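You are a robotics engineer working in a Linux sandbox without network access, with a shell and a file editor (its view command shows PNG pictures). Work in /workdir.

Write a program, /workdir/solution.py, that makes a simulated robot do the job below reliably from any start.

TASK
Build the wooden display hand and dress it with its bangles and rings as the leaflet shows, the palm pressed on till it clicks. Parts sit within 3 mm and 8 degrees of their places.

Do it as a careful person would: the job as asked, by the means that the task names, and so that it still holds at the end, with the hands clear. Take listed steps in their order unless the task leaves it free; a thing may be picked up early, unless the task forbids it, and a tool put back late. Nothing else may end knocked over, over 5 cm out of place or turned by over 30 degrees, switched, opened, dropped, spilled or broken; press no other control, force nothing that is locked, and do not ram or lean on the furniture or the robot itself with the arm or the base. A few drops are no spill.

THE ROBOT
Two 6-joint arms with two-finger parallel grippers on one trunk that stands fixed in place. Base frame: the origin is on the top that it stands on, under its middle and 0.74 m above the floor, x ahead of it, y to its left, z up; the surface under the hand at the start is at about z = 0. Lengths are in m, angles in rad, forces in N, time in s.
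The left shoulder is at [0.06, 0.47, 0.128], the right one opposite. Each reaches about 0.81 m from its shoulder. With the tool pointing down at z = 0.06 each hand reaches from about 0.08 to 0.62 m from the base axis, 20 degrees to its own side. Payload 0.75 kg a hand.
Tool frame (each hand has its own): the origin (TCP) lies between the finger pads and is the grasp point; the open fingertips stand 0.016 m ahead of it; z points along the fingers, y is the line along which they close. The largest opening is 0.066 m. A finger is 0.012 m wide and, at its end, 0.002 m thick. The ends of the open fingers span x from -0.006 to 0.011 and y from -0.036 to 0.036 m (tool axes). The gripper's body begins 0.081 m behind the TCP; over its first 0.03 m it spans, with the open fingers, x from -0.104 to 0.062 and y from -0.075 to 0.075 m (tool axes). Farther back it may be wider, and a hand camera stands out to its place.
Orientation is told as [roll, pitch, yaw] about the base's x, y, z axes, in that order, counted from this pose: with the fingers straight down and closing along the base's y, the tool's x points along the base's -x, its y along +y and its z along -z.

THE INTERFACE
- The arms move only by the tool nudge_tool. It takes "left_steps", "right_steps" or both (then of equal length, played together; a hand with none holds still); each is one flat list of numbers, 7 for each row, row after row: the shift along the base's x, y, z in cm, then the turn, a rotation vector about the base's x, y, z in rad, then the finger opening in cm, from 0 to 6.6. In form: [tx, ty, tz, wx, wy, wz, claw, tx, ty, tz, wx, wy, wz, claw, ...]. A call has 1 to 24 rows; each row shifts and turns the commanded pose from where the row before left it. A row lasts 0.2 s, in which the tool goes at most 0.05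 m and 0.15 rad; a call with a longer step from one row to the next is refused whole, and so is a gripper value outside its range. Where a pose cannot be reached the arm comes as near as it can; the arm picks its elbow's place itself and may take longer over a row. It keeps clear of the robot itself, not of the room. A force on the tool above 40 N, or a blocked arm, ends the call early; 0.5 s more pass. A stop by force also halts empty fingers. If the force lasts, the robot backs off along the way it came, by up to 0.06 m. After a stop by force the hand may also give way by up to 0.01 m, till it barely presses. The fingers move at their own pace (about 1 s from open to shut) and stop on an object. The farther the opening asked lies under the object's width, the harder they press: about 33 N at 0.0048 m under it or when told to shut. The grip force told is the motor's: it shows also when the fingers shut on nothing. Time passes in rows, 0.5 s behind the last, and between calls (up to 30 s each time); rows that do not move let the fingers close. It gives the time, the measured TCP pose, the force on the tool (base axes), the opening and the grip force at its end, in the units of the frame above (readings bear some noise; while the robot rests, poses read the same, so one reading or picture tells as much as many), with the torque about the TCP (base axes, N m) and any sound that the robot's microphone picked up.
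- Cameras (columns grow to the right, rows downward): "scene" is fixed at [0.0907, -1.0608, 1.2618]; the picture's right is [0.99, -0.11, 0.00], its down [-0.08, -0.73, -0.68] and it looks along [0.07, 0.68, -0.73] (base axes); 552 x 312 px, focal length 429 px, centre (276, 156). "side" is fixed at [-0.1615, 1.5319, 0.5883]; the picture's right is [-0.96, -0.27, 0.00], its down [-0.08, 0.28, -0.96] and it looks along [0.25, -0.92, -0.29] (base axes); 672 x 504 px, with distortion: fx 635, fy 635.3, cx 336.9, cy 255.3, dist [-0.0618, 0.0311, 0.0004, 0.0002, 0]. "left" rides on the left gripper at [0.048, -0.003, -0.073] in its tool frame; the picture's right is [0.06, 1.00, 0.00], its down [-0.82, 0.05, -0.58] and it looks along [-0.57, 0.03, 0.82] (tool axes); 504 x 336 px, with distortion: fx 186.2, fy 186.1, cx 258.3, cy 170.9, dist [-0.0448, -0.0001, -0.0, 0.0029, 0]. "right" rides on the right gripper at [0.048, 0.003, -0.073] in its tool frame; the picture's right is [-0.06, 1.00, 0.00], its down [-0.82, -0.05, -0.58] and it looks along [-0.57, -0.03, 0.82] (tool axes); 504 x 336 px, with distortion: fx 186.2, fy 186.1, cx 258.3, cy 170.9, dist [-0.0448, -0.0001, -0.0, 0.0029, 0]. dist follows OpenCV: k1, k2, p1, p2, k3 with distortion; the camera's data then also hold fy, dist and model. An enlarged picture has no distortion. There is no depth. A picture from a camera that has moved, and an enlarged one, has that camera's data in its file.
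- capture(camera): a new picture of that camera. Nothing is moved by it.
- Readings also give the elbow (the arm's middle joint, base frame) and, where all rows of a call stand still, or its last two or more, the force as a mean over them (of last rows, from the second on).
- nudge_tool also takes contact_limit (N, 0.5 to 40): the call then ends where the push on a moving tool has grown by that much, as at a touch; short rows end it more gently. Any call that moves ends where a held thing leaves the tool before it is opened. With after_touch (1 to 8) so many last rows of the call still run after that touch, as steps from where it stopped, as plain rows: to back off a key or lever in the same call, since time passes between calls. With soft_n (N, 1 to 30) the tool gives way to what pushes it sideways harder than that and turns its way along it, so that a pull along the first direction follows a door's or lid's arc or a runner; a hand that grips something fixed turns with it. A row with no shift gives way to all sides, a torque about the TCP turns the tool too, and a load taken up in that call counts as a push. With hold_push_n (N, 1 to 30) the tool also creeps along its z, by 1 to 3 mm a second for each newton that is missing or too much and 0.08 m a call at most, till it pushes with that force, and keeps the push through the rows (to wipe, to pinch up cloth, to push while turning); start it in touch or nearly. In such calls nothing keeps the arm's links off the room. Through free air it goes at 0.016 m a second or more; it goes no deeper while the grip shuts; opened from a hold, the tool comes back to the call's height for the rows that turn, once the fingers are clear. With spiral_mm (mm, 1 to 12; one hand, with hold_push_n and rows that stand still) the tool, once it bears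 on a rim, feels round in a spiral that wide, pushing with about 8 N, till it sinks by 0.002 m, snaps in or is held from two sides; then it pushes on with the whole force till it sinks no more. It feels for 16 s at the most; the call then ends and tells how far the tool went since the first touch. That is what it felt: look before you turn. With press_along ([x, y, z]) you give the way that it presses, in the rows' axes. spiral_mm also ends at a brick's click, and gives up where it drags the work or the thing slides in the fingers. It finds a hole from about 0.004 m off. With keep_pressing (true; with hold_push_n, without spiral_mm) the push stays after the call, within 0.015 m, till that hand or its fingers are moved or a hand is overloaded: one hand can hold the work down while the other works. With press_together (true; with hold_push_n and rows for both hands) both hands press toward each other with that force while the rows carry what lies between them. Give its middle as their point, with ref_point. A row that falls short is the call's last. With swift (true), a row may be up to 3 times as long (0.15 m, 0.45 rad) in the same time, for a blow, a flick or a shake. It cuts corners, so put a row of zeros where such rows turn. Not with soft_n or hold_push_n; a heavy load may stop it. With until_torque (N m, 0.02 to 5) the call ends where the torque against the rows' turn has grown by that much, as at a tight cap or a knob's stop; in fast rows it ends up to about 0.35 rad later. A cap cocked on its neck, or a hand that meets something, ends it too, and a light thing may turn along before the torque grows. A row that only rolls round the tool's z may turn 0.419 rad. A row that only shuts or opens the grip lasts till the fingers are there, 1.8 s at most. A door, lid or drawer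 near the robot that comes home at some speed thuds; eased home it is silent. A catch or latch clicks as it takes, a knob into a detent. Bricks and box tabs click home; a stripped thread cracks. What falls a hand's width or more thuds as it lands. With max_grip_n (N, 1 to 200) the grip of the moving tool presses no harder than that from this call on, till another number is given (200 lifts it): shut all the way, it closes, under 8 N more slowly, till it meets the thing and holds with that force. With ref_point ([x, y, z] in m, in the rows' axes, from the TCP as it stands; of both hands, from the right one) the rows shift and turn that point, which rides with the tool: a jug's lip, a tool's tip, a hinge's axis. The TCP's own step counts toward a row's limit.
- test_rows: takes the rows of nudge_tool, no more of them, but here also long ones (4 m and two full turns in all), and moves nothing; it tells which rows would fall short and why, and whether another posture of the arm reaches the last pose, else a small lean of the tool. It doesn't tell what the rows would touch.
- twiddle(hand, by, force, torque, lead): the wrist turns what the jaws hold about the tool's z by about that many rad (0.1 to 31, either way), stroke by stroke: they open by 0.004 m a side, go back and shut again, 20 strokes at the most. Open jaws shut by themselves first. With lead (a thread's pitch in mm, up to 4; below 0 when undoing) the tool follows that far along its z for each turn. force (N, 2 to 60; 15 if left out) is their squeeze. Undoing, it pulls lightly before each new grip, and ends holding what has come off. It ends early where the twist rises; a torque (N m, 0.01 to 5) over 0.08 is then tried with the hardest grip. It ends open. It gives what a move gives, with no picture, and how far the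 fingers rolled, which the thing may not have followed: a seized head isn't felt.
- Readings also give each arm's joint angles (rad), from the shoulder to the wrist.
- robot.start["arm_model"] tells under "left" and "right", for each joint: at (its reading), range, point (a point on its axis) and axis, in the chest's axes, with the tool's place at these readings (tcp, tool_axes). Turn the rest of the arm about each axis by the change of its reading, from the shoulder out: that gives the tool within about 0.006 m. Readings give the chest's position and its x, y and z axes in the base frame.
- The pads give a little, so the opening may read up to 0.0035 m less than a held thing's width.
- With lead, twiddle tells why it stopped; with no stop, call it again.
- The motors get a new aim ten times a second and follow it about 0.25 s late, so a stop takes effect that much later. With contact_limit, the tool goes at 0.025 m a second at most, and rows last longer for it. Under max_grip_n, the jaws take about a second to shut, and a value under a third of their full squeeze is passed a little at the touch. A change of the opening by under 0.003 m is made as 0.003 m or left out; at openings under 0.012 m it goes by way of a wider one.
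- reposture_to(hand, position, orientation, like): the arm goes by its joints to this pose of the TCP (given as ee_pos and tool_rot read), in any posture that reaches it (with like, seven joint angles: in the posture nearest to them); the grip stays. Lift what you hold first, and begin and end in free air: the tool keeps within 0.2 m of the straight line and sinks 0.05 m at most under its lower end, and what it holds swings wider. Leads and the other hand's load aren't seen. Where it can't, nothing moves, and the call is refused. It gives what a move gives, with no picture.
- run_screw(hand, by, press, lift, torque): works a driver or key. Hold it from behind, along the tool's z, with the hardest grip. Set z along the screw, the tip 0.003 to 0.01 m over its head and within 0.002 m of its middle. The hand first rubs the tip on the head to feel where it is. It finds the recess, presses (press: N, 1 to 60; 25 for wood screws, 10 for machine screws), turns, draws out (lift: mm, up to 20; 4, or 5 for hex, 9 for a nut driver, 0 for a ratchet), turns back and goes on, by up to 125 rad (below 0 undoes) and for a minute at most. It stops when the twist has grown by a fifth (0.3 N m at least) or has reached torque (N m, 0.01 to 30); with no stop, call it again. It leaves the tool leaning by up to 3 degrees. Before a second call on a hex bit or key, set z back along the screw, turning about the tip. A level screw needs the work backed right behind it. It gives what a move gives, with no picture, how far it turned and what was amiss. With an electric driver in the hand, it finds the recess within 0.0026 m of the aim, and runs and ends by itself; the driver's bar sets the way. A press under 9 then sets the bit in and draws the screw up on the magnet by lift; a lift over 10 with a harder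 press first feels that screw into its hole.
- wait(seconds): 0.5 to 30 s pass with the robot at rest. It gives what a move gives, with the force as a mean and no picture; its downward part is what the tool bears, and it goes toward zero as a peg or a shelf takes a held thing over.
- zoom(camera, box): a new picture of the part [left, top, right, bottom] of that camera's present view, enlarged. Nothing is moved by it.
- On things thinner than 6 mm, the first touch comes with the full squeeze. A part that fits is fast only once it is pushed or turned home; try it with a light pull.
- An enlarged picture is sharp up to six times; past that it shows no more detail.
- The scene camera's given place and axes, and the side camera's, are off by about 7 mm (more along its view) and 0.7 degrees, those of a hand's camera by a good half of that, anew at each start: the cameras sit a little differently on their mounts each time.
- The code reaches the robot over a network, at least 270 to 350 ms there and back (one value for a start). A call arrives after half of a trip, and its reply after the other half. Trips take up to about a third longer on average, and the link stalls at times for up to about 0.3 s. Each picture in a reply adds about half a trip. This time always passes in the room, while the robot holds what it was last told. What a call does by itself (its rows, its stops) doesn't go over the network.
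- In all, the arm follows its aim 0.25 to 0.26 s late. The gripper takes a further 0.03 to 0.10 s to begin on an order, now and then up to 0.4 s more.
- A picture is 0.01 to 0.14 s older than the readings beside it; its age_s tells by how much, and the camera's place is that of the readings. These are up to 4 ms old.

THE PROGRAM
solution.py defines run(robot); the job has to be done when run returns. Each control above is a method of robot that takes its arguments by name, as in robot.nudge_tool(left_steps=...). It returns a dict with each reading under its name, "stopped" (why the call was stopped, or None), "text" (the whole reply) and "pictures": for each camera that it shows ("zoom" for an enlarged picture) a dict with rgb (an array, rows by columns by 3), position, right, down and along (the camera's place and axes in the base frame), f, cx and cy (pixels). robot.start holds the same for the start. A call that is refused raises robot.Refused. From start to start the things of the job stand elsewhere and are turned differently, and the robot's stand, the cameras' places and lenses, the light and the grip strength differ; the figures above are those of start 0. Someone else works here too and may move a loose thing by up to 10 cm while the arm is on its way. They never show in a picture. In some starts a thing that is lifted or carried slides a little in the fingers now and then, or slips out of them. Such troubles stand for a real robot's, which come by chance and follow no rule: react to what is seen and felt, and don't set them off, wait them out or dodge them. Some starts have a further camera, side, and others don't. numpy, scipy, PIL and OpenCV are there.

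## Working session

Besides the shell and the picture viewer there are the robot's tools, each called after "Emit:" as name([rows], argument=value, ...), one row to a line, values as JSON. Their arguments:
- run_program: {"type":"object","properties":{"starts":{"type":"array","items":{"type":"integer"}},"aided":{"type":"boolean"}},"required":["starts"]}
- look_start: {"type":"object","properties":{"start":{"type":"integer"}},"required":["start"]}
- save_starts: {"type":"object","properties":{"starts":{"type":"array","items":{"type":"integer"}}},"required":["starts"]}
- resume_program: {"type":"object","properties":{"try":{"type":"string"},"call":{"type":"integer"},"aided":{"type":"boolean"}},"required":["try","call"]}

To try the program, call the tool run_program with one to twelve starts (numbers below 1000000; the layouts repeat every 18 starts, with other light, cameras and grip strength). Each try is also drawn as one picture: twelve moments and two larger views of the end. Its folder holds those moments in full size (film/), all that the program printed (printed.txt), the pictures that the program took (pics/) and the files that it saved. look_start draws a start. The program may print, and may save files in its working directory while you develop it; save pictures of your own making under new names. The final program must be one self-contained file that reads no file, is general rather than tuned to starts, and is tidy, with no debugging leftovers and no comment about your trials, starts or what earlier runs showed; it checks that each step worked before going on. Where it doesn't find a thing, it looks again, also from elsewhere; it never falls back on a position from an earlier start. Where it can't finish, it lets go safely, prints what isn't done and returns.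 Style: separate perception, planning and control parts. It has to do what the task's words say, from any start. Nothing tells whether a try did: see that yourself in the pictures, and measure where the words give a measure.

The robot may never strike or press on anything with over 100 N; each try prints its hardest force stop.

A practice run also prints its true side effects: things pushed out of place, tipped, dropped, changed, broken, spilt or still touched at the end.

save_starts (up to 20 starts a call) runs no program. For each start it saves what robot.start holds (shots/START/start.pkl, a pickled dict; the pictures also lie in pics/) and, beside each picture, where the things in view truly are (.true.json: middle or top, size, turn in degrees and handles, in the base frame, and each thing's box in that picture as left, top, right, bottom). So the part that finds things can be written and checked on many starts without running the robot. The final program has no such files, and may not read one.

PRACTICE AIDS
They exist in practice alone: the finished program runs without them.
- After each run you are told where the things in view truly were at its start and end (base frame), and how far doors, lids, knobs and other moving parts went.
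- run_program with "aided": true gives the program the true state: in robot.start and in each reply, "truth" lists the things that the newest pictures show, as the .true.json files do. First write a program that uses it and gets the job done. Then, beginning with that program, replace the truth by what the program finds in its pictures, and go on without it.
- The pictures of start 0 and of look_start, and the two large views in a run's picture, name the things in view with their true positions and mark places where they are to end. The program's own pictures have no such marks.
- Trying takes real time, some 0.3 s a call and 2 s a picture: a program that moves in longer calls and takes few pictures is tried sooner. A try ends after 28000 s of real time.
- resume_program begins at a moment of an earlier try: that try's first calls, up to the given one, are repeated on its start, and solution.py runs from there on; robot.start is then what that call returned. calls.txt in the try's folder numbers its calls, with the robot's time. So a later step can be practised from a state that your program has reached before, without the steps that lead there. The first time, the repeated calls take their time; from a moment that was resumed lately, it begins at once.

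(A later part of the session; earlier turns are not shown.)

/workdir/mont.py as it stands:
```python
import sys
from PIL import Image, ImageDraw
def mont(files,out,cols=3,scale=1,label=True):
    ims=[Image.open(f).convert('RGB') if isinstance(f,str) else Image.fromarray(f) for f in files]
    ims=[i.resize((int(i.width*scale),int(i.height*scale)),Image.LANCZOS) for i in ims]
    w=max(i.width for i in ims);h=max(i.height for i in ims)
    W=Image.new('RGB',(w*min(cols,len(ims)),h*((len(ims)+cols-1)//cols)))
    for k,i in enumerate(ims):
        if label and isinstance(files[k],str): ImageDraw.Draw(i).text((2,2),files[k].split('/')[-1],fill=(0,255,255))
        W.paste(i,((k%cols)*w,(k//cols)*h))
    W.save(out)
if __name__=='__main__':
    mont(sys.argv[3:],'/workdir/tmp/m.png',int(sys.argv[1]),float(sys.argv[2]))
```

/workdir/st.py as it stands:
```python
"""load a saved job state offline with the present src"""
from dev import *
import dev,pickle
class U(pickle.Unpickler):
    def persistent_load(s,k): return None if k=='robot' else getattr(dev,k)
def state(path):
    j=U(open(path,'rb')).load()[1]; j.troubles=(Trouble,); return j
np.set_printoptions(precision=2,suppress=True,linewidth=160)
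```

View /workdir/tmp/m.png

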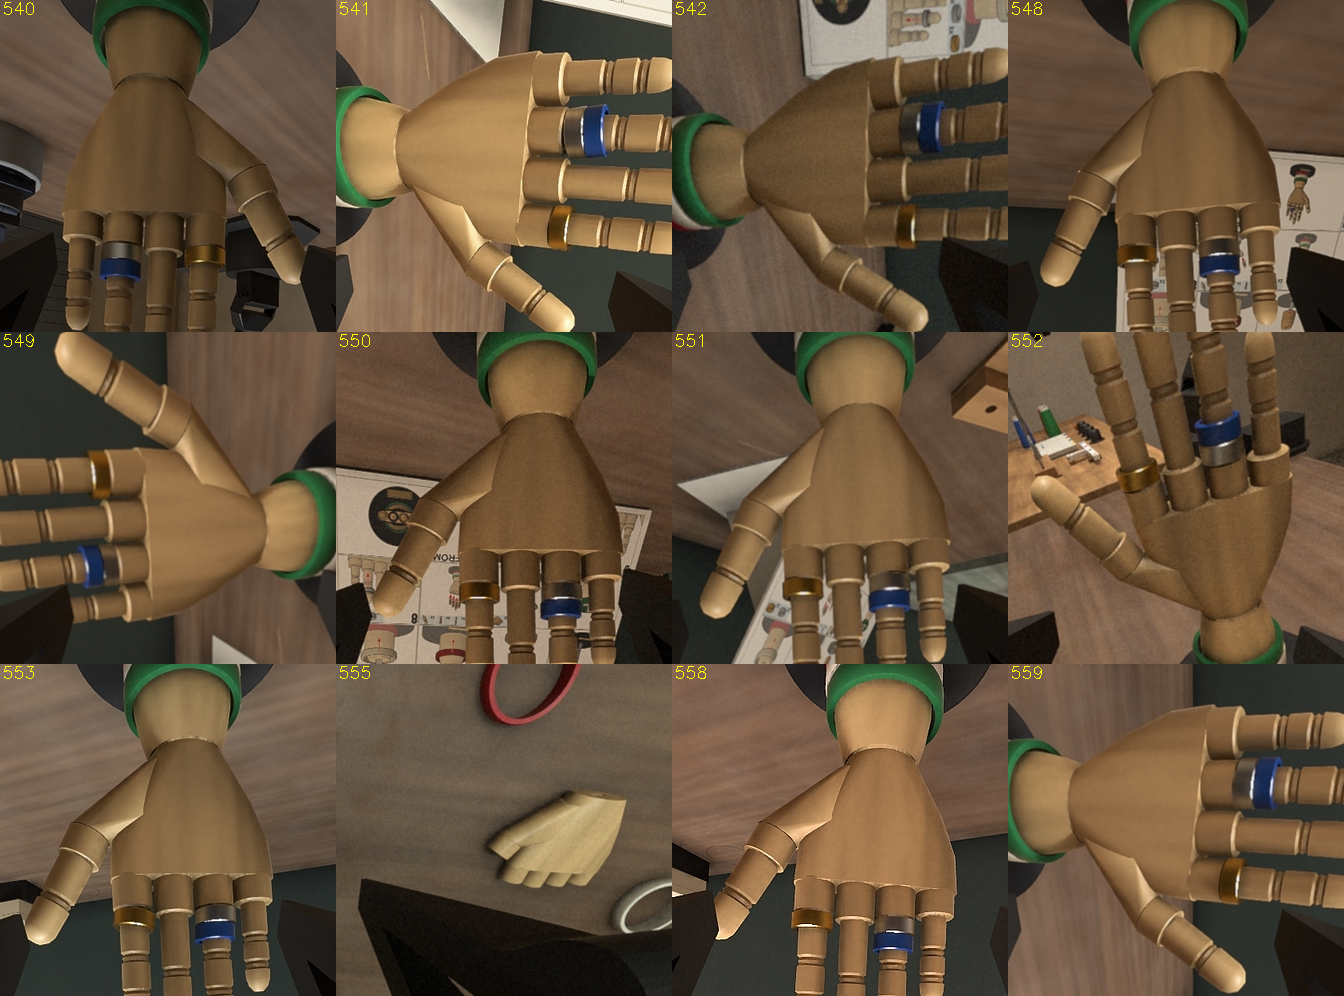

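```bash
cd /workdir; ls -d runs/069*; cat runs/069_start555/printed.txt; cat src/65_plans.py
```

```text
runs/069_start540
runs/069_start541
runs/069_start542
runs/069_start548
runs/069_start549
runs/069_start550
runs/069_start551
runs/069_start552
runs/069_start553
runs/069_start555
runs/069_start558
runs/069_start559
Fitting the palm: the palm cannot be seated as it is held.
Fitting the palm: the palm cannot be seated as it is held.
Fitting the palm: the palm cannot be seated as it is held.
Fitting the palm: the palm cannot be seated as it is held.
Fitting the palm: the palm cannot be seated as it is held.
Fitting the palm: the palm cannot be seated as it is held.
Fitting the palm: the palm cannot be seated as it is held.
Fitting the palm: the palm cannot be seated as it is held.
Stopping: the palm could not be fitted.
Not done: palm, thumb, index, middle, third, little, gold ring, silver ring, blue ring.
# ======================================================================================
# Planning: grasps, seats and the place of the foot
# ======================================================================================

STAND_OFF = pose((0, 0, -0.055))
TURNS = [pose((0, 0, 0), rz(a)) for a in np.arange(0, 360, 15) * DEG]
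PLACES = np.array([(x, y, 0) for x in np.arange(0.16, 0.45, 0.04) for y in np.arange(-0.44, 0.45, 0.04)])


def in_metres(T):
    return pose(T[:3, 3] * MM, T[:3, :3])


class Grasp:
    """The tool's pose in a part's frame, with the opening before (mm), the part's width (mm) and the squeeze (N)."""

    def __init__(self, point, axes, beyond, opening, width, squeeze, merit, back=STAND_OFF):
        self.pose = pose(np.array(point) * MM, axes) @ pose(UP * beyond * MM - TIP)
        self.opening, self.width, self.squeeze, self.merit = opening * MM, width * MM, squeeze, merit
        self.back = back


def grasps(name):
    """The ways to hold a part; a round part may be turned freely in each."""
    def tilted(tilts, best):
        return [(tool_axes(0, t * DEG), abs(np.sin(t * DEG)), -abs(t - best) / 60) for t in tilts]

    if name == "foot":
        return [Grasp((0, 0, z), rz(a) @ axes, 11, 30, 5, 200, 2 * merit - z / 100, pose(-UP * (150 - z) * MM))
                for z in (48, 108) for a in (0, np.pi) for axes, _, merit in tilted((12, 25, 40), 25)]
    if name == "wrist":
        return [Grasp((0, 0, 42), axes, 6 * lean, 66, 56.5, 200, merit)
                for axes, lean, merit in tilted((-15, 0, 15, 30, 45, 60, 70), 20)]
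    if name == "palm":
        neck, socket = apply(SOCKETS["thumb"], (-1, 0, -4)), SOCKETS["thumb"][:3, :3]
        return [Grasp(neck, socket @ rz(face * lean * DEG) @ rx(face * (90 + tilt) * DEG) @ rz(face * roll * DEG),
                      6.6, 29, 23.6, 200, -roll / 600 - abs(lean - 19) / 15 - abs(tilt - 10) / 30)
                for face, lean, tilt, roll in product((1, -1), (13, 19, 25), (0, 10, 20), (90, -90))]
    if name in BANGLES:
        return [Grasp((0, y, 5.5 + 3 * lean), axes, 0, 22, 4.8, 200, merit)
                for y in (32.1, -32.1) for axes, lean, merit in tilted((-15, 0, 15, 30, 45), 10)]
    if name in DIGITS:
        radius, length, _ = DIGITS[name]
        height = length * (0.65 if name == "little" else 0.55)  # On a finger the tips close between two knuckles.
        return [Grasp((0, 0, height), axes, 4.5, 2 * radius + 14, 1.92 * radius, 200, merit)
                for axes, _, merit in tilted((0, 15, 30, 45, 60, 75, 90, 110, 130), 30)]
    return [Grasp((0, 0, 1.8 + 4 * lean), axes, 0, 33, 22.6, 18, merit)
            for axes, lean, merit in tilted((0, 10, 20, 30, 40, 50, 60), 20)]


class Seat:
    """A part's place on its bearer. Heights above it, in mm: where the two first meet, and where to let go."""

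    def __init__(self, bearer, place, entry, release=0.0, nose=0.0, stand=None):
        self.bearer, self.stand, self.pose = bearer, stand or bearer, in_metres(place)
        self.entry, self.release, self.nose = entry * MM, release * MM, UP * nose * MM

    def lifted(self, height):
        return self.pose @ pose(UP * height)


SEATS = {"wrist": Seat("foot", pose(UP * FOOT_TOP), ROD_TOP - FOOT_TOP),
         **{name: Seat("wrist", pose(UP * BANGLE_TOP * i), WRIST_TOP - BANGLE_TOP * i, 58 - BANGLE_TOP * i)
            for i, name in enumerate(BANGLES)},
         "palm": Seat("foot", pose(UP * (FOOT_TOP + WRIST_TOP)), ROD_TOP - FOOT_TOP - WRIST_TOP, 4, stand="wrist"),
         **{name: Seat("palm", SOCKETS[name], PEG, nose=-PEG) for name in DIGITS},
         **{name: Seat(finger, pose(UP * RING_TOP * i), DIGITS[finger][1] - RING_TOP * i, 6)
            for name, finger, i in RINGS}}
PRESS_POINTS = {"palm": np.array([-5, 0, 92]) * MM, **{name: UP * size[1] * MM for name, size in DIGITS.items()}}
HOVER = 0.03
FINGER_GAP = 0.012
SPARES = (0.1, 0.03, 0.0)


def seat_offset(belief, name):
    """Where a part's leading end is in the frame of its seat, and by how much the part leans there."""
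    seat = SEATS[name]
    T = inverse(seat.pose) @ belief.between(seat.bearer, name)
    return apply(T, seat.nose) - seat.nose, angle_between(T[:3, 2], UP)


def turns(name):
    return TURNS[:1] if name in ("palm", "foot") else TURNS


def ease(kin, poses, spare):
    """How well the joints follow a run of tool poses; minus infinity if they cannot."""
    joints = np.array([kin.solve(T) for T in poses])
    margin = min(kin.margin(q) for q in joints)
    if margin < spare or np.abs(np.diff(joints, axis=0)).max(initial=0) > 1:
        return -np.inf
    return 1.5 * np.sqrt(min(margin, 0.45) / 0.45) - np.abs(joints[0]) @ (0, 0, 0, 0.15, 0, 0.06)


def best_of(room, options, spare=0.04):
    """Of (merit, tool poses, choice), the rating and the choice that the arm manages best."""
    rated = [(merit + ease(room.kin, poses, spare), poses, choice) for merit, poses, choice in options]
    best = (-np.inf, None)
    for rating, poses, choice in sorted(rated, key=lambda option: -option[0]):
        if rating <= best[0]:
            break
        clear = min(room.clearance(room.kin.solve(T), True) for T in poses)
        rating -= 1.5 * max(1 - clear / 0.025, 0)
        if clear > min(0.006, spare) and rating > best[0]:
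            best = (rating, choice)
    return best


class Planner:
    """Chooses the hand, the grasp and the way onto the seat."""

    def __init__(self, belief):
        self.belief = belief
        self.failed = []

    def seat_poses(self, name, hold, bearer=None):
        """Tool poses over the seat, at the release and drawn back, for a tool pose in the part's frame."""
        seat = SEATS[name]
        bearer = self.belief.pose(seat.bearer) if bearer is None else bearer
        over, down = (bearer @ seat.lifted(height) @ hold for height in (seat.entry + HOVER, seat.release))
        return [over, down, down @ STAND_OFF]

    def seating(self, side, name, hold, width, spare):
        """Rating and turn of a held part on its seat. The jaws should keep well away from the other fingers."""
        room = Room(self.belief, side, width + 0.004, [name, "wrist"] if name in BANGLES else [name], True)
        neighbours = Room(self.belief, side, width, {*KIT} - {*DIGITS} | {name, SEATS[name].bearer}, True)
        options = []
        for turn in turns(name):
            poses = self.seat_poses(name, turn @ hold)
            gap = neighbours.gaps(moved_balls(poses[1], neighbours.hand)).min()
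            options.append((-3 * max(1 - gap / FINGER_GAP, 0) ** 2, poses, turn))
        return best_of(room, options, spare)

    def turning(self, side, name):
        """The turn on its seat for a part as it is now held, if there is one."""
        hold, width = self.belief.between(name, side), self.belief.arms[side].opening
        choices = (self.seating(side, name, hold, width, spare)[1] for spare in SPARES)
        return next((turn for turn in choices if turn is not None), None)

    def picking(self, side, name, grasp, spare):
        """Rating and tool pose, in the part's frame, for taking it from where it is."""
        options, part = [], self.belief.pose(name)
        for turn in turns(name):
            T = part @ turn @ grasp.pose
            misses = sum(norm(step_between(T, other) * (20, 20, 20, 1, 1, 1)) < 0.3 for other in self.failed)
            if T[2, 2] < 0:
                poses = [T @ STAND_OFF, T, shifted(T, UP * 0.05)]
                options.append((grasp.merit - 0.3 * misses, poses, turn @ grasp.pose))
        return best_of(Room(self.belief, side, grasp.opening, [name], True), options, spare)

    def fetching(self, name):
        """Rating, and the side, grasp and tool pose in the part's frame that serve best for taking and seating."""
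        best, choice = -np.inf, None
        for spare in SPARES:
            for side in self.belief.arms:
                for grasp in sorted(grasps(name), key=lambda grasp: -grasp.merit):
                    rating, hold = self.picking(side, name, grasp, spare) if grasp.merit + 3 > best else (-np.inf, None)
                    if rating + 1.5 > best:
                        rating += self.seating(side, name, grasp.pose, grasp.width, spare)[0]
                        if rating > best:
                            best, choice = rating, (side, grasp, hold)
            if choice:
                break
        return best, choice

    def taking(self, name):
        """The side, grasp and tool pose in the part's frame that serve best for taking alone."""
        options = [(*self.picking(side, name, grasp, 0.0), side, grasp)
                   for side in self.belief.arms for grasp in grasps(name)]
        _, hold, side, grasp = max(options, key=lambda option: option[0])
        return None if hold is None else (side, grasp, hold)

    def release(self, side, name):
        """The widest opening, up to 3 cm more, at which the jaws keep clear of all that is around the held part."""
        joints = self.belief.true_joints(side)
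        openings = np.minimum(self.belief.arms[side].opening + np.arange(8, 33, 4) * MM, OPEN)
        clear = [Room(self.belief, side, opening, [name]).clearance(joints, True) for opening in openings]
        return openings[np.minimum.accumulate(clear) >= min(clear[0] - 1e-4, 0.022)][-1]

    def pressing(self, name, point):
        """Side and tool pose, in the part's frame, that set the shut fingertips on a point of it."""
        choices = []
        for side in self.belief.arms:
            options = []
            for tilt in (0, 12, 24, 36):
                for turn in TURNS:
                    hold = pose(point, turn[:3, :3] @ tool_axes(0, tilt * DEG)) @ pose(-TIP)
                    poses = [self.belief.pose(name) @ shifted(hold, UP * h) for h in (0.04, 0.004)]
                    options.append((-tilt / 60, poses, (side, hold)))
            choices.append(best_of(Room(self.belief, side, 0.0, [name], True), options))
        return max(choices, key=lambda choice: choice[0])[1]

    def laying(self, side, name):
        """A tool pose that lays the held part on a free spot of the table, if it can be so that it is easy to fit."""
        room, hold = Room(self.belief, side, None, [name], True), self.belief.between(name, side)
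        spots = PLACES[room.distances(PLACES) > KIT[name].shape.radius + 0.04]
        spots = spots[np.argsort(np.abs(norm(spots - room.kin.shoulder) - 0.4) + 0.3 * np.abs(spots[:, 1]))[:40:5]]
        rests, options = list(resting_poses(name)), []
        for some in rests[::-1] if name in DIGITS else [rests[0] + rests[1]] if name == "palm" else rests:
            for place in [] if options else [centred(name, rest, spot) for spot in spots for rest in some[::2]]:
                poses = [T for T in (place @ turn @ hold for turn in turns(name)) if T[2, 2] < -0.2]
                rating, best = best_of(room, [(0, [shifted(T, UP * 0.05), T, T @ STAND_OFF], T) for T in poses])
                if best is not None:
                    options.append((rating, best, place))
        options.sort(key=lambda option: -option[0])
        rated = [(rating + 2 * max(Planner(self.belief.supposing(name, place)).fetching(name)[0], -3), T)
                 for rating, T, place in options[:36:2]]
        return max(rated, key=lambda pair: pair[0], default=(0, None))[1]


class FootPlanner:
    """Chooses where the foot should stand for the arms to reach all seats, and the strokes that slide it there."""

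    def __init__(self, belief):
        self.belief = belief

    @staticmethod
    def way(start, goal, n=8):
        step = step_between(start, goal)
        return [stepped(start, step * share) for share in np.linspace(0, 1, n + 1)]

    def holds(self, name):
        """Arm, tool pose in the part's frame and rating of the best few ways to take a part."""
        planner = Planner(self.belief)
        holds = [(arm.kin, grasp.pose, planner.picking(side, name, grasp, 0.1)[0])
                 for side, arm in self.belief.arms.items() for grasp in grasps(name)]
        return sorted(holds, key=lambda hold: -hold[2])

    def rehearse(self, foot):
        """Rating of the hardest steps if the foot stands like this."""
        belief, ratings = self.belief.supposing("foot", foot), []
        for name, seat in SEATS.items():
            if belief.parents[name] != seat.bearer and name in ("wrist", "palm", "thumb", "gold ring", "blue ring"):
                ratings.append(max(Planner(belief).fetching(name)[0], -3))
            belief.locals[name], belief.parents[name] = seat.pose, seat.bearer
        return min(ratings) / 2 + np.mean(ratings) - 8 * max(0.21 - foot[0, 3], 0)

    def place(self):
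        """Rating and pose of the place where the foot serves best, of those that it can be slid to."""
        start, planner = levelled(self.belief.pose("foot")), Planner(self.belief)
        room = Room(self.belief, "left", None, ["foot", *self.belief.resting_on("foot")], True)
        palm_holds = [hold for hold in self.holds("palm")[:14:2] if np.isfinite(hold[2])]
        options = []
        for spot in [start[:3, 3], *PLACES[np.abs(PLACES[:, 1]) < 0.16]]:
            gaps = room.distances(np.linspace(start[:3, 3], spot, 20) + UP * 0.004) - 0.066
            if gaps.min() < min(gaps[0], 0.026) - 0.002:
                continue
            reach = 5 * max(spot[0] - 0.28, 0) + 6 * max(0.21 - spot[0], 0) + 5 * max(abs(spot[1] - 0.03) - 0.04, 0)
            for turn in TURNS:
                goal = pose(spot, turn[:3, :3] @ start[:3, :3])
                effort = step_between(start, goal)
                effort = 1.5 * norm(effort[:3]) + 0.08 * norm(effort[3:]) + 0.3
                palm = max([rating + ease(kin, planner.seat_poses("palm", hold, goal), 0.1)
                            for kin, hold, rating in palm_holds], default=-np.inf)
                options.append((palm - reach - effort - 10 * max(0.04 - gaps[-1], 0), effort, goal))
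        tried = [(self.rehearse(start), start)]
        for _, effort, goal in sorted(options, key=lambda option: -option[0]):
            if len(tried) < 8 and all(norm(step_between(goal, T) * (8, 8, 0, 0, 0, 1)) > 0.45 for _, T in tried[1:]):
                tried.append((self.rehearse(goal) - effort, goal))
        return max(tried, key=lambda pair: pair[0])

    def stroke(self, goal):
        """Side, grasp and the foot's poses for the stroke that gets it farthest toward its place."""
        way = self.way(levelled(self.belief.pose("foot")), goal)
        choices = []
        for side in self.belief.arms:
            options = []
            for grasp in grasps("foot"):
                for n in range(2, len(way) + 1):
                    poses = [T @ grasp.pose for T in way[:n]]
                    options.append((grasp.merit + 0.3 * n, [poses[0] @ grasp.back, *poses, poses[-1] @ grasp.back],
                                    (side, grasp, way[0], way[n - 1])))
            choices.append(best_of(Room(self.belief, side, 0.03, ["foot"], True), options, 0.08))
        return max(choices, key=lambda choice: choice[0])[1]
```

```bash
cd /workdir && cat src/80_work.py src/90_job.py
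```

```text
# ======================================================================================
# Control: the steps of the work
# ======================================================================================

PAYLOAD = 7.0
SWAY = 0.012


class Work:
    """Takes parts and seats them, one hand working and the other one watching."""

    def __init__(self, scout):
        self.scout, self.hands, self.eyes = scout, scout.hands, scout.eyes
        self.arms, self.belief = scout.arms, scout.belief
        self.planner, self.origins = Planner(self.belief), {}

    def grasp(self, side, name, grasp, hold):
        belief, arm = self.belief, self.arms[side]

        def at(back):
            return belief.pose(name) @ hold @ pose(-UP * back)

        def look(margin, drift):
            belief.loosen([*belief.bearers(name), name][0], spread((drift, drift, 0.1), (0, 0, drift / 3)))
            if not self.eyes.look(side, name, margin):
                raise Trouble(f"the {name} is not where it was")

        arm.claw = max(grasp.opening, 0.045)
        self.planner.failed.append(at(0))
        self.hands.reach(side, [at(0) @ grasp.back, at(0)])
        self.scout.glance(side)
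        look(0.02, 3)
        arm.claw = grasp.opening
        self.hands.line(side, at(0) @ grasp.back @ pose(UP * 0.031))
        look(0.012, 0.5)
        axis = belief.pose(side)[:3, 2]
        self.hands.settle(side, at(0) @ grasp.back @ pose(UP * 0.039), TIP, axis, 0.8 * MM, 3 * MM)
        self.hands.line(side, at(0), 0.004, free=False)
        self.hands.settle(side, at(0), TIP, axis, MM, 1.5 * MM if name == "palm" else MM, 4)
        arm.grip(0, max_grip_n=grasp.squeeze)
        if not -0.004 < arm.opening - grasp.width < 0.002:
            arm.grip(grasp.opening)
            raise Trouble(f"the jaws did not close on the {name}")
        self.planner.failed.pop()

    def let_go(self, side, name, back=STAND_OFF):
        clear = self.belief.pose(side) @ back
        if name == "palm":
            self.leave_fork(side)
        else:
            self.arms[side].grip(self.planner.release(side, name))
        self.hands.line(side, clear, 0.008)

    def leave_fork(self, side):
        """One jaw lies in the palm's narrow fork, where a push or a wide opening would wedge it."""
        belief, arm, step = self.belief, self.arms[side], 0.02
        hold = belief.between(side, "palm")
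        arm.bear(np.zeros(3))
        arm.grip(arm.opening + 0.007)
        here = belief.pose(side)
        self.hands.line(side, here @ pose(-UP * step), 0.004, free=False)
        if self.scout.finder.clings(side, "palm", hold, step):
            self.hands.line(side, here, 0.004, free=False)
            belief.put("palm", side, hold, spread(3, 4), TIP)
            raise Trouble("the jaws did not come free of the palm")

    def slide(self, side, grasp, start, goal):
        """Walk the foot by its rod. It is too heavy to lift, and it turns only while it slides to and fro."""
        belief, arm = self.belief, self.arms[side]
        self.hands.park(other_side(side))
        self.grasp(side, "foot", grasp, grasp.pose)
        hold, step = inverse(start) @ belief.pose(side), step_between(start, goal)
        paces, done, force = int(max(norm(step[:3]) / 0.02, norm(step[3:]) / 0.2)) + 1, 0, 4.0
        try:
            for beat in range(2 * paces + 2):
                keeping_up = arm.opening < grasp.width + 0.002
                done += keeping_up
                sway = pose((0, SWAY * (-1) ** beat * (done <= paces), 0))
                force = self.hands.drag(side, stepped(start, step * min(done / paces, 1)) @ sway @ hold, PAYLOAD, force)
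                if done > paces or arm.opening < grasp.width - 0.001:
                    break
        finally:
            arm.bear(np.zeros(3))
            belief.put("foot", None, levelled(belief.pose(side) @ inverse(hold)), spread((6, 6, 0.3), (0.2, 0.2, 5)))
            arm.friction.doubt_aim(spread(2, 0.5))
            self.let_go(side, "foot", grasp.back)

    def take(self, side, name, grasp, hold):
        self.grasp(side, name, grasp, hold)
        self.origins[name] = self.belief.parents[name], self.belief.locals[name]
        self.belief.hang(name, side, spread(1.2, 2.5), TIP)
        if self.entered(name):
            return
        self.hands.shift(side, UP * 0.024, 0.004, rest=0, free=False)
        self.hands.shift(side, UP * 0.035)
        self.feel(side, name)
        self.eyes.look(side, name)

    def feel(self, side, name):
        if not self.arms[side].holds():
            raise Trouble(f"the {name} has slipped out of the jaws")

    def lay_down(self, side, name):
        """Lay a held part on a free spot of the table."""
        if self.entered(name):
            rise = SEATS[name].entry + HOVER - self.height(name)
            self.hands.shift(side, self.seat_axis(name) * rise, 0.004, free=False)
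        goal = self.planner.laying(side, name)
        if goal is None:
            raise Trouble(f"there is no room to lay the {name} down")
        self.hands.reach(side, [shifted(goal, UP * 0.05), goal])
        self.hands.line(side, goal, 0.004, free=False)
        self.belief.hang(name, None, spread((4, 4, 2), 4))
        self.let_go(side, name)

    def seat_axis(self, name):
        return (self.belief.pose(SEATS[name].bearer) @ SEATS[name].pose)[:3, 2]

    def height(self, name):
        return seat_offset(self.belief, name)[0][2]

    def aside(self, name):
        return norm(seat_offset(self.belief, name)[0][:2])

    def entered(self, name):
        play = 0.01 if name in BANGLES else 0.005
        return -0.005 < self.height(name) < SEATS[name].entry - 0.0025 and self.aside(name) < play

    def sight(self, side, name):
        """Look at a held part and its bearer with both cameras; if need be, allow for a slip of either."""
        belief, seat = self.belief, SEATS[name]
        self.feel(side, name)
        belief.loosen(name, spread(0.5, 0.7), TIP)
        for slip in (2, 5, 0):
            mouth = apply(belief.pose(seat.bearer) @ seat.lifted(seat.entry), seat.nose)
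            points = np.vstack([apply(belief.pose(name), KIT[name].skin), mouth, mouth - UP * 0.02])
            pictures = [self.eyes.picture(camera, points, 0.015) for camera in (other_side(side), side)]
            part = stand = False
            for picture in pictures:
                stand |= self.eyes.follow_stand(picture, seat.stand)
                part |= self.eyes.confirm(picture, name)
            self.eyes.accept(name, self.eyes.fit(pictures[0], name), 0.7)
            if part and (stand or self.entered(name)):
                return
            if part:
                belief.loosen("foot", spread((slip, slip, 0.2), (0.1, 0.1, slip)))
            else:
                belief.loosen(name, spread(slip, 1.5 * slip), TIP)
        raise Trouble(f"the {seat.bearer if part else name} could not be made out")

    def fit(self, side, name):
        """Carry a held part to its bearer, thread it on, lower it and let go."""
        belief, seat, hands = self.belief, SEATS[name], self.hands
        if self.entered(name):
            turn = pose((0, 0, 0), rz(heading((inverse(seat.pose) @ belief.between(seat.bearer, name))[:3, 0])))
        else:
            turn = self.planner.turning(side, name)
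        if turn is None:
            raise Trouble(f"the {name} cannot be seated as it is held")

        def at(height):
            return belief.pose(seat.bearer) @ seat.lifted(height) @ turn @ belief.between(name, side)

        mouth = belief.pose(seat.bearer) @ seat.lifted(seat.entry) @ pose(seat.nose)
        poses = [at(seat.entry + HOVER), at(seat.release), at(seat.release) @ STAND_OFF]
        if not self.entered(name):
            hands.reach(side, poses)
        watches = self.scout.watches(side, mouth[:3, 3], mouth[:3, 2], poses)
        next(watches)
        belief.loosen(name, spread(1.5, 2), TIP)
        self.sight(side, name)
        self.thread(side, name, at, mouth[:3, :3], watches)
        self.lower(side, name, at)
        belief.hang(name, seat.bearer, spread(1.5, 2))
        self.let_go(side, name)

    def thread(self, side, name, at, axes, watches):
        """Dip the part's leading end onto its bearer until the cameras show it on. Two misses call for a new view."""
        seat, hands = SEATS[name], self.hands
        for attempt in range(8):
            if self.entered(name):
                return
            hands.line(side, at(seat.entry + 0.007), 0.003 if attempt else 0.006, free=not attempt)
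            if attempt and attempt % 2 == 0:
                next(watches)
            self.sight(side, name)
            nose = apply(self.belief.between(side, name), seat.nose)
            hands.dip(side, at(seat.entry), nose, axes[:, 2], 0.004, 0.0055)
            self.sight(side, name)
            if not self.entered(name) and self.aside(name) < 0.0023:
                hands.wiggle(side, axes)
                self.sight(side, name)
        if not self.entered(name):
            raise Trouble(f"the {name} did not go on")

    def lower(self, side, name, at):
        release, stalls = SEATS[name].release, 0
        while (height := self.height(name)) > release + 0.001 and stalls < 2:
            goal = at(height - 0.025 if height > release + 0.03 else release - 0.002)
            self.hands.line(side, goal, 0.0035, free=False)
            self.sight(side, name)
            stalls += self.height(name) > height - 0.0015

    def press(self, name, point, force):
        """Push on a point of a part with the shut fingertips, until it clicks or with this force."""
        belief = self.belief
        if (choice := self.planner.pressing(name, point)) is None:
            raise Trouble(f"no hand can press on the {name}")
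        side, hold = choice
        arm, axis = self.arms[side], belief.pose(name)[:3, 2]

        def at(height):
            return belief.pose(name) @ shifted(hold, UP * height)

        arm.claw = 0.04
        self.hands.reach(side, [at(0.04), at(0)])
        self.eyes.look(side, name)
        arm.grip(0, max_grip_n=200)
        self.hands.line(side, at(0.006), 0.006)
        self.hands.settle(side, at(0.005), TIP, axis, MM, 2.5 * MM)
        start, clicks = arm.aim, arm.clicks
        for depth in np.arange(0.012, 0.012 + force / 700, 0.005):
            stopped = arm.send([shifted(start, -axis * d) for d in (depth - 0.0025, depth)])
            if arm.clicks > clicks or stopped or arm.force @ axis > force + 4:
                break
        arm.send([stepped(arm.aim, step_between(arm.aim, start) * share) for share in np.linspace(0.2, 1, 5)])
        self.hands.line(side, at(0.045), 0.008)
        arm.claw = OPEN


# ======================================================================================
# Control: the job
# ======================================================================================

COVERED = ("wrist", *BANGLES, "silver ring")
REVIEW_AFTER = ("little", "blue ring")


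class Job:
    """The leaflet's steps in their order, each one checked and, if need be, done again."""

    def __init__(self, robot):
        self.arms = {}
        for side in ("left", "right"):
            self.arms[side] = Arm(robot, side, self.arms)
        self.troubles = (Trouble, robot.Refused)
        self.belief = Belief(self.arms)
        self.hands, self.eyes = Hands(self.arms, self.belief), Eyes(robot, self.arms, self.belief)
        self.scout = Scout(self.hands, self.eyes)
        self.work = Work(self.scout)
        self.done, self.pushes, self.clicked = [], dict.fromkeys(SEATS, 0), False
        for side in self.arms:
            self.eyes.find_jaws(Picture(robot.start["pictures"][side], side + " camera"), side)

    def run(self):
        for side in self.arms:
            self.hands.shift(side, UP * 0.05, 0.03)
            self.hands.park(side)
        self.scout.survey()
        self.stand_foot()
        for name in SEATS:
            self.mount(name)
            if name in REVIEW_AFTER:
                self.review()
        if not self.clicked:
            print("The palm sits down on the wrist after several presses, but its click was not heard.")

    def stand_foot(self):
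        """Slide and turn the foot to where the arms reach all of the seats."""
        planner, plan = FootPlanner(self.belief), None
        self.scout.make_sure_of("foot")
        for _ in range(6):
            rating, goal = plan = plan or planner.place()
            if planner.rehearse(levelled(self.belief.pose("foot"))) >= rating or not (stroke := planner.stroke(goal)):
                return
            try:
                self.work.slide(*stroke)
            except self.troubles as trouble:
                print(f"Moving the foot: {trouble}.")
                plan = None
            self.hands.withdraw(stroke[0])
            self.scout.settle_doubts()
            self.scout.make_sure_of("foot")

    def home(self, name):
        """Whether a part is down on its seat. Each push that it has had makes up for a little doubt."""
        (_, _, height), lean = seat_offset(self.belief, name)
        pushes = self.pushes[name]
        if self.belief.parents[name] != SEATS[name].bearer:
            return False
        if name == "palm":
            return height < 5 * MM and (self.clicked or pushes > 3)
        return height < ((0.8 if name in DIGITS else 1.6) + 0.7 * pushes) * MM and lean < (5 + 2 * pushes) * DEG

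    def mount(self, name):
        unsure, tries_held = False, 0
        for _ in range(12):
            try:
                if unsure:
                    self.recover(name)
                if self.home(name):
                    break
                tries_held = tries_held + 1 if self.belief.root(name) else 0
                if tries_held == 2:
                    self.work.lay_down(self.belief.root(name), name)
                else:
                    self.advance(name)
                    unsure = False
            except self.troubles as trouble:
                print(f"Fitting the {name}: {trouble}.")
                unsure = True
        else:
            raise Trouble(f"the {name} could not be fitted")
        self.done.append(name)

    def advance(self, name):
        """Do what a part needs next, and see that it is then on its bearer."""
        belief, work, watchers = self.belief, self.work, []
        clicks = sum(arm.clicks for arm in self.arms.values())
        try:
            if belief.parents[name] == SEATS[name].bearer and name in PRESS_POINTS:
                work.press(name, PRESS_POINTS[name], 33 if name == "palm" else 12)
            else:
                side = belief.root(name) or self.fetch(name)
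                work.fit(side, name)
                watchers.append(other_side(side))
        finally:
            self.clicked |= name == "palm" and sum(arm.clicks for arm in self.arms.values()) > clicks
        if not self.scout.on_bearer(name, watchers):
            raise Trouble(f"it does not show on the {SEATS[name].bearer}")
        self.pushes[name] += 1

    def fetch(self, name):
        """Take a part so that it can be seated, and return the side. If need be, it is first laid elsewhere."""
        work, planner = self.work, self.work.planner
        if name == "palm" and not planner.fetching(name)[1]:
            self.stand_foot()
        for _ in range(3):
            direct = planner.fetching(name)[1]
            if not (choice := direct or planner.taking(name)):
                break
            side, grasp, hold = choice
            work.take(side, name, grasp, hold)
            if direct:
                return side
            work.lay_down(side, name)
            self.recover(name)
        raise Trouble(f"no hand can take the {name} and seat it")

    def recover(self, name):
        """Bring the hands clear and find out where a part has got to."""
        belief, scout = self.belief, self.scout
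        dropped = side = belief.root(name)
        if side:
            self.arms[side].grip(0)
            if self.arms[side].holds():
                if not self.work.entered(name):
                    self.hands.shift(side, UP * 0.03, 0.005, free=False)
                belief.loosen(name, spread(2, 3), TIP)
                return
            belief.hang(name, None, spread(0, 0))
            self.arms[side].grip(0.03)
        for side in self.arms:
            self.hands.withdraw(side)
        scout.settle_doubts()
        last = belief.middle(name)
        if self.work.aside(name) < 0.03 and scout.on_bearer(name):
            return
        if dropped:
            belief.put(name, *self.work.origins[name], spread(1, 1))
        for stand in sorted({"foot", *belief.bearers(name)[:1]}):
            scout.make_sure_of(stand)
        if not scout.still_there(name):
            scout.find_fallen(name, last)

    def review(self):
        """Look over what is built so far, and fit again what has come out of place. Covered parts cannot have."""
        for side in self.arms:
            self.hands.park(side)
        doubtful, across = [name for name in self.done if name not in COVERED], self.belief.pose("palm")[:3, 0]
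        for side in self.scout.views(self.belief.middle("palm"),
                                     lambda way: 4 * abs(way[2] - 0.35) + 2 * abs(way @ across), 3, 0.09):
            doubtful = [name for name in doubtful
                        if not (self.scout.finder.on_bearer(side, name, SEATS[name]) and self.home(name))]
            if not doubtful:
                return
        for name in doubtful:
            if not (self.scout.on_bearer(name) and self.home(name)):
                print(f"The {name} is no longer in its place.")
                self.done.remove(name)
                self.recover(name)
                self.mount(name)

    def leave(self):
        """Lay down what is still held and bring the hands clear."""
        for side in sorted(self.arms, key=lambda side: not self.belief.resting_on(side)):
            try:
                for name in self.belief.resting_on(side):
                    self.work.lay_down(side, name)
                self.hands.withdraw(side)
                self.hands.park(side)
            except self.troubles as trouble:
                print(f"Clearing the {side} hand: {trouble}.")


def run(robot):
    job = Job(robot)
    try:
        job.run()
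    except job.troubles as trouble:
        print(f"Stopping: {trouble}.")
    job.leave()
    left = [name for name in SEATS if name not in job.done]
    print("Not done: " + ", ".join(left) + "." if left else "The display hand is built and dressed.")
```

```bash
cd /workdir; ls runs/069_start555; cat t9.py; cat t28.py; cat t41.py; cat dev.py | head -80
```

```text
calls.txt
film
film.png
pics
printed.txt
solution.py
from dev import *
from truth_all import things
src=open('exp/rig.py').read(); exec(src[src.index('def seed'):src.index('def tr(')])
def world(s):
    class R: pass
    r=R(); r.start=pickle.load(open(f'shots/{s}/start.pkl','rb')); arms={}
    for k in('left','right'): arms[k]=Arm(r,k,arms)
    B=Belief(arms); E=Eyes(r,arms,B)
    T=[]
    for t in things(s):
        if not any(u['name']==t['name'] and norm(np.array(u['centre'])-t['centre'])<0.01 for u in T): T.append(t)
    seed(B,T)
    if 'leaflet' not in B: B.put('leaflet',None,pose((0.6,0.3,0),rz(-np.pi/2)),spread(1,1))
    return B,E
if __name__=='__main__':
  for s in map(int,sys.argv[1:]):
    B,E=world(s); P=Planner(B); FP=FootPlanner(B); t=time.time(); f=lambda T:f"{(T[:2,3]*100).round().astype(int)} {heading(T[:3,0])/DEG:.0f}"
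    F=FP.place(); out=f"{s}: {f(B.pose('foot'))} -> {f(F)} {time.time()-t:.0f}s "
    for k in range(4):
        if norm(step_between(B.pose('foot'),F))<0.01: break
        c=FP.stroke(F)
        if c is None: out+='NO STROKE'; break
        out+=f'{c[0][0]}{len(c[2])}/{angle_between(c[1].pose[:3,2],-UP)/DEG:.0f} '; B.locals['foot']=c[2][-1]
    t=time.time(); out+='|'
    for n,seat in SEATS.items():
        r,c=P.fetching(n)
        out+=f' {n[:2]}:'+('NONE' if c is None else f'{c[0][0]}{angle_between(c[1].pose[:3,2],-UP)/DEG:.0f}/{r:.1f}')
        B.put(n,seat.bearer,seat.pose,spread(1,1))
    print(out,'%.0fs'%(time.time()-t),flush=True)
from st import *
import glob,sys,time
S={}
for d in sorted(glob.glob('runs/0[23][2569]_*')):
    fs=sorted(glob.glob(d+'/state*.pkl'),key=lambda f:int(f.split('state')[1][:-4]))
    if len(fs)>4 and int(d[5:8])>24: S[int(d.split('start')[1])%18]=fs[0]
def free(B,n):
    room=Room(B,'left',None,[n,*B.resting_on(n)],True); P=apply(B.pose(n),KIT[n].skin)
    m=B.middle(n)
    return room.distances(P).min()>0.025 and 0.0<m[0]<0.57 and abs(m[1])<0.5
for seed in range(int(sys.argv[1]),int(sys.argv[2])):
    rng=np.random.default_rng(seed); lay=sorted(S)[seed%len(S)]; j=state(S[lay]); B=j.belief; P=Planner(B); t0=time.time(); out=[]
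    def park(s):
        k=j.arms[s].kin; y=np.sign(k.shoulder[1]); j.arms[s].stand_at(pose(k.shoulder+(0.22,-0.02*y,0.15),tool_axes(-0.1*y,0))); j.arms[s].opening=OPEN
    for s in j.arms: park(s); B.errors[s]=np.zeros(18)
    for n in ('foot','palm','wrist',*BANGLES,'thumb','board'):
        T=B.locals[n]
        for _ in range(60):
            m=apply(T,KIT[n].shape.middle); a=rng.uniform(-np.pi,np.pi)*(0.1 if n=='board' else 1)
            B.locals[n]=pose(m+rz(rng.uniform(0,7))[:,0]*rng.uniform(0,.1),rz(a))@pose(-m)@T
            if free(B,n): break
        else: B.locals[n]=T
    def foot():
        fp=FootPlanner(B); r,goal=fp.place()
        for _ in range(6):
            if fp.rehearse(levelled(B.pose('foot')))>=r or not (st:=fp.stroke(goal)): break
            B.locals['foot']=st[3]
    foot()
    for n,seat in SEATS.items():
        c=P.fetching(n)[1]
        if not c and n=='palm': foot(); c=P.fetching(n)[1]; out.append('refoot')
        for _ in range(2):
            if c: break
            t=P.taking(n)
            if not t: out.append(f'NOTAKE {n} {B.middle(n)[:2]} {heading(B.pose(n)[:3,0])/DEG:.0f}'); break
            j.arms[t[0]].stand_at(B.pose(n)@t[2]); j.arms[t[0]].opening=t[1].width; B.hang(n,t[0],spread(0,0)); T=P.laying(t[0],n)
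            if T is not None: j.arms[t[0]].stand_at(T)
            B.hang(n,None,spread(0,0)); park(t[0]); c=P.fetching(n)[1]; out.append('relay '+n)
        if not c: out.append(f'FAIL {n} foot {B.middle("foot")[:2]} {heading(B.pose("foot")[:3,0])/DEG:.0f}')
        B.locals[n],B.parents[n]=seat.pose,seat.bearer
    print(seed,lay,'%.0fs'%(time.time()-t0),out,flush=True)
"""planned jaw angle to the finger row, gap (mm) to the neighbouring digits and joint margin, for digits and rings"""
from st import *
import glob,sys
S={}
for d in sorted(glob.glob('runs/0[23][2569]_*')):
    fs=sorted(glob.glob(d+'/state*.pkl'),key=lambda f:int(f.split('state')[1][:-4]))
    if len(fs)>8 and int(d[5:8])>24: S[int(d.split('start')[1])%18]=fs[5]
for lay in sorted(S):
    j=state(S[lay]); B=j.belief; P=Planner(B); out=[]
    for s in j.arms:
        k=j.arms[s].kin; y=np.sign(k.shoulder[1]); j.arms[s].stand_at(pose(k.shoulder+(0.22,-0.02*y,0.15),tool_axes(-0.1*y,0))); j.arms[s].opening=OPEN; B.errors[s]=np.zeros(18)
    for n,seat in list(SEATS.items())[5:]:
        if n not in('thumb','silver ring'):
            side,g,hold=P.fetching(n)[1]; turn=P.seating(side,n,g.pose,g.width,0.0)[1]; over,down,back=P.seat_poses(n,turn@g.pose)
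            room=Room(B,side,g.width,[m for m in KIT if m not in DIGITS or m in(n,seat.bearer)],True)
            gap=min((room.distances(b[:,:3])-b[:,3]).min() for b in (moved_balls(T,room.hand) for T in FootPlanner.way(over,down,20)))
            a=np.arcsin(min(1,abs(down[:3,1]@B.pose('palm')[:3,0])))/DEG; kin=j.arms[side].kin
            out.append(f"{n[:3]} {side[0]} t{angle_between(down[:3,2],-UP)/DEG:2.0f} a{a:2.0f} g{gap*1e3:2.0f} m{min(kin.margin(kin.solve(T)) for T in (over,down,back)):.1f}")
        B.locals[n],B.parents[n]=seat.pose,seat.bearer
    print('%2d'%lay,' | '.join(out),flush=True)
import glob,pickle,sys,time
for _f in sorted(glob.glob('/workdir/src/*.py')): exec(compile(open(_f).read(),_f,'exec'))
from mont import mont
np.set_printoptions(precision=3,suppress=True,linewidth=170)
def show(ims,cols=3,scale=1): mont(list(ims),'/workdir/tmp/m.png',cols,scale)
def load(run): return pickle.load(open(f'/workdir/runs/{run}/log.pkl','rb'))
import json
def loadpic(path):
    p=json.load(open(path+'.json')); p={k:(np.array(v) if isinstance(v,list) else v) for k,v in p.items()}
    p['rgb']=cv2.imread(path+'.png')[...,::-1].copy(); return p
def proj(p,P):
    d=np.asarray(P)-p['position']; z=d@p['along']
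    return np.stack([p['f']*(d@p['right'])/z+p['cx'],p['f']*(d@p['down'])/z+p['cy']],-1)
def rectify(p,O,U,V,ur,vr,s=8,grid=5,gain=1.0,pf=None):
    u=np.arange(ur[0]*s,ur[1]*s)/s; v=np.arange(vr[1]*s,vr[0]*s,-1)/s
    P=np.array(O)+u[None,:,None]*MM*np.array(U)+v[:,None,None]*MM*np.array(V)
    m=(pf(P) if pf else proj(p,P)).astype(np.float32)
    im=np.clip(cv2.remap(p['rgb'],m[...,0],m[...,1],cv2.INTER_CUBIC)*gain,0,255).astype(np.uint8)
    for a in range(int(np.ceil(ur[0]/grid))*grid,ur[1],grid):
        for b in range(int(np.ceil(vr[0]/grid))*grid,vr[1],grid):
            cv2.circle(im,(int((a-ur[0])*s),int((vr[1]-b)*s)),1,(0,0,255) if a%10 or b%10 else (0,255,255),-1)
            if a==0 and b%10==0: cv2.putText(im,str(b),(0,int((vr[1]-b)*s)+4),0,0.4,(0,255,0))
            if b==0 and a%10==0: cv2.putText(im,str(a),(int((a-ur[0])*s)-6,im.shape[0]-3),0,0.4,(0,255,0))
    return im
def truth_scene(truth):
    S=[]
    for t in truth:
        n=t['name']; C=np.array(t['centre']); R=rz(t['yaw']*DEG)@rx(t['tilt']*DEG)
        sh={'display foot':FOOT,'wooden wrist':WRIST,'resin bangle':BANGLE,'band ring':RING,'wooden palm':PALM,'peg board':BOARD,'wooden thumb':DIGIT_SHAPES['thumb'],'medium wooden finger':DIGIT_SHAPES['index'],'long wooden finger':DIGIT_SHAPES['middle'],'short wooden finger':DIGIT_SHAPES['little']}.get(n)
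        if sh is None: continue
        T=pose(C-R@sh.middle,R)
        if t['tilt']==0: T[2,3]=t['foot_top_z'][0]-sh.corners[:,2].min()
        S.append((sh,T,n))
    return S
def draw(pic,items,scale=1,others=None):
    im=cv2.resize(pic.rgb,None,fx=scale,fy=scale,interpolation=cv2.INTER_CUBIC)
    for i,(sh,M) in enumerate(items):
        o=Outline(pic,sh,M,[x for x in (others or items) if x[1] is not M],spacing=5/scale)
        _,px,n=o.at(M)
        for p,r in zip((px+0.5)*scale-0.5,o.rim): cv2.circle(im,tuple(np.round(p*16).astype(int)),10,(0,255,255) if r else (0,80,255),-1,cv2.LINE_AA,4)
    return im
def fit_group(pic,items,C,search=25):
    """items: (shape, world pose); returns the camera's pose."""
    V=inverse(C)
    for it,reach in enumerate((0,10,6,4,3)):
        pl=[(s,V@T) for s,T in items]
        O=[Outline(pic,s,M,[x for x in pl if x[1] is not M],3) for s,M in pl]
        k=[i for i,o in enumerate(O) if len(o)]
        A=[O[i].at(pl[i][1]) for i in k]; seen,px,n=(np.vstack([a[j] for a in A]) for j in range(3))
        if not reach:
            best=None
            for a in np.arange(-6,7,1.5)*DEG:
                s2=seen@rz(a).T; p2=pic.project(s2); ok=pic.holds(p2)
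                sc=cv2.GaussianBlur(pic.match(p2[ok],n[ok],search),(0,0),1.5); y,x=np.unravel_index(sc.argmax(),sc.shape)
                if best is None or sc.max()>best[0]:
                    m=p2.mean(0); best=(sc.max(),swing(np.r_[pic.rays(m),1],np.r_[pic.rays(m+(x-search,y-search)),1])@rz(a))
            V=pose((0,0,0),best[1])@V; continue
        off,st=pic.steps(px,n,reach); D=np.eye(4)
        for sig in np.geomspace(reach/1.5,max(reach/4,0.6),6):
            s2=apply(D,seen); e=off-((pic.project(s2)-px)*n).sum(1)[:,None]
            w=np.minimum(st/0.15,1)**2*np.exp(-e**2/2/sig**2); w=w/(w.sum(1,keepdims=True)+0.15)
            J=cslopes(pic,s2,n); H=J.T@(J*w.sum(1)[:,None])
            D=twist_pose(np.linalg.solve(H+np.diag([1e5]*3+[1e3]*3)*sig**2,J.T@(w*e).sum(1)))@D
        V=D@V
    return inverse(V),float((w.sum(1)>0.4).mean()),H

def cslopes(pic,seen,normals):
    g=np.c_[normals,-(normals*seen[:,:2]).sum(1)/seen[:,2]]*(pic.f/seen[:,2:]); return np.c_[g,np.cross(seen,g)]

def run_pics(run):
    """(call number, picture data) of a run's pictures"""
    calls=[l.split() for l in open(f'/workdir/runs/{run}/calls.txt')]
    pc=[int(c[0]) for c in calls if c[3] in('capture','zoom')]
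    files=sorted((f for f in glob.glob(f'/workdir/runs/{run}/pics/*.json') if '/000_' not in f),key=lambda f:int(f.split('/')[-1].split('_')[0]))
    return [(n,f[:-5]) for n,f in zip(pc,files)]
def fill(pic,sh,M,mask,val):
    for q in pic.project(apply(M,sh.quads))[(apply(M,sh.quads)[...,2]>0.01).all(1)]: cv2.fillConvexPoly(mask,np.round(q).astype(np.int32),val)
def swing(a,b): return Rotation.align_vectors([unit(b)],[unit(a)])[0].as_matrix()
```

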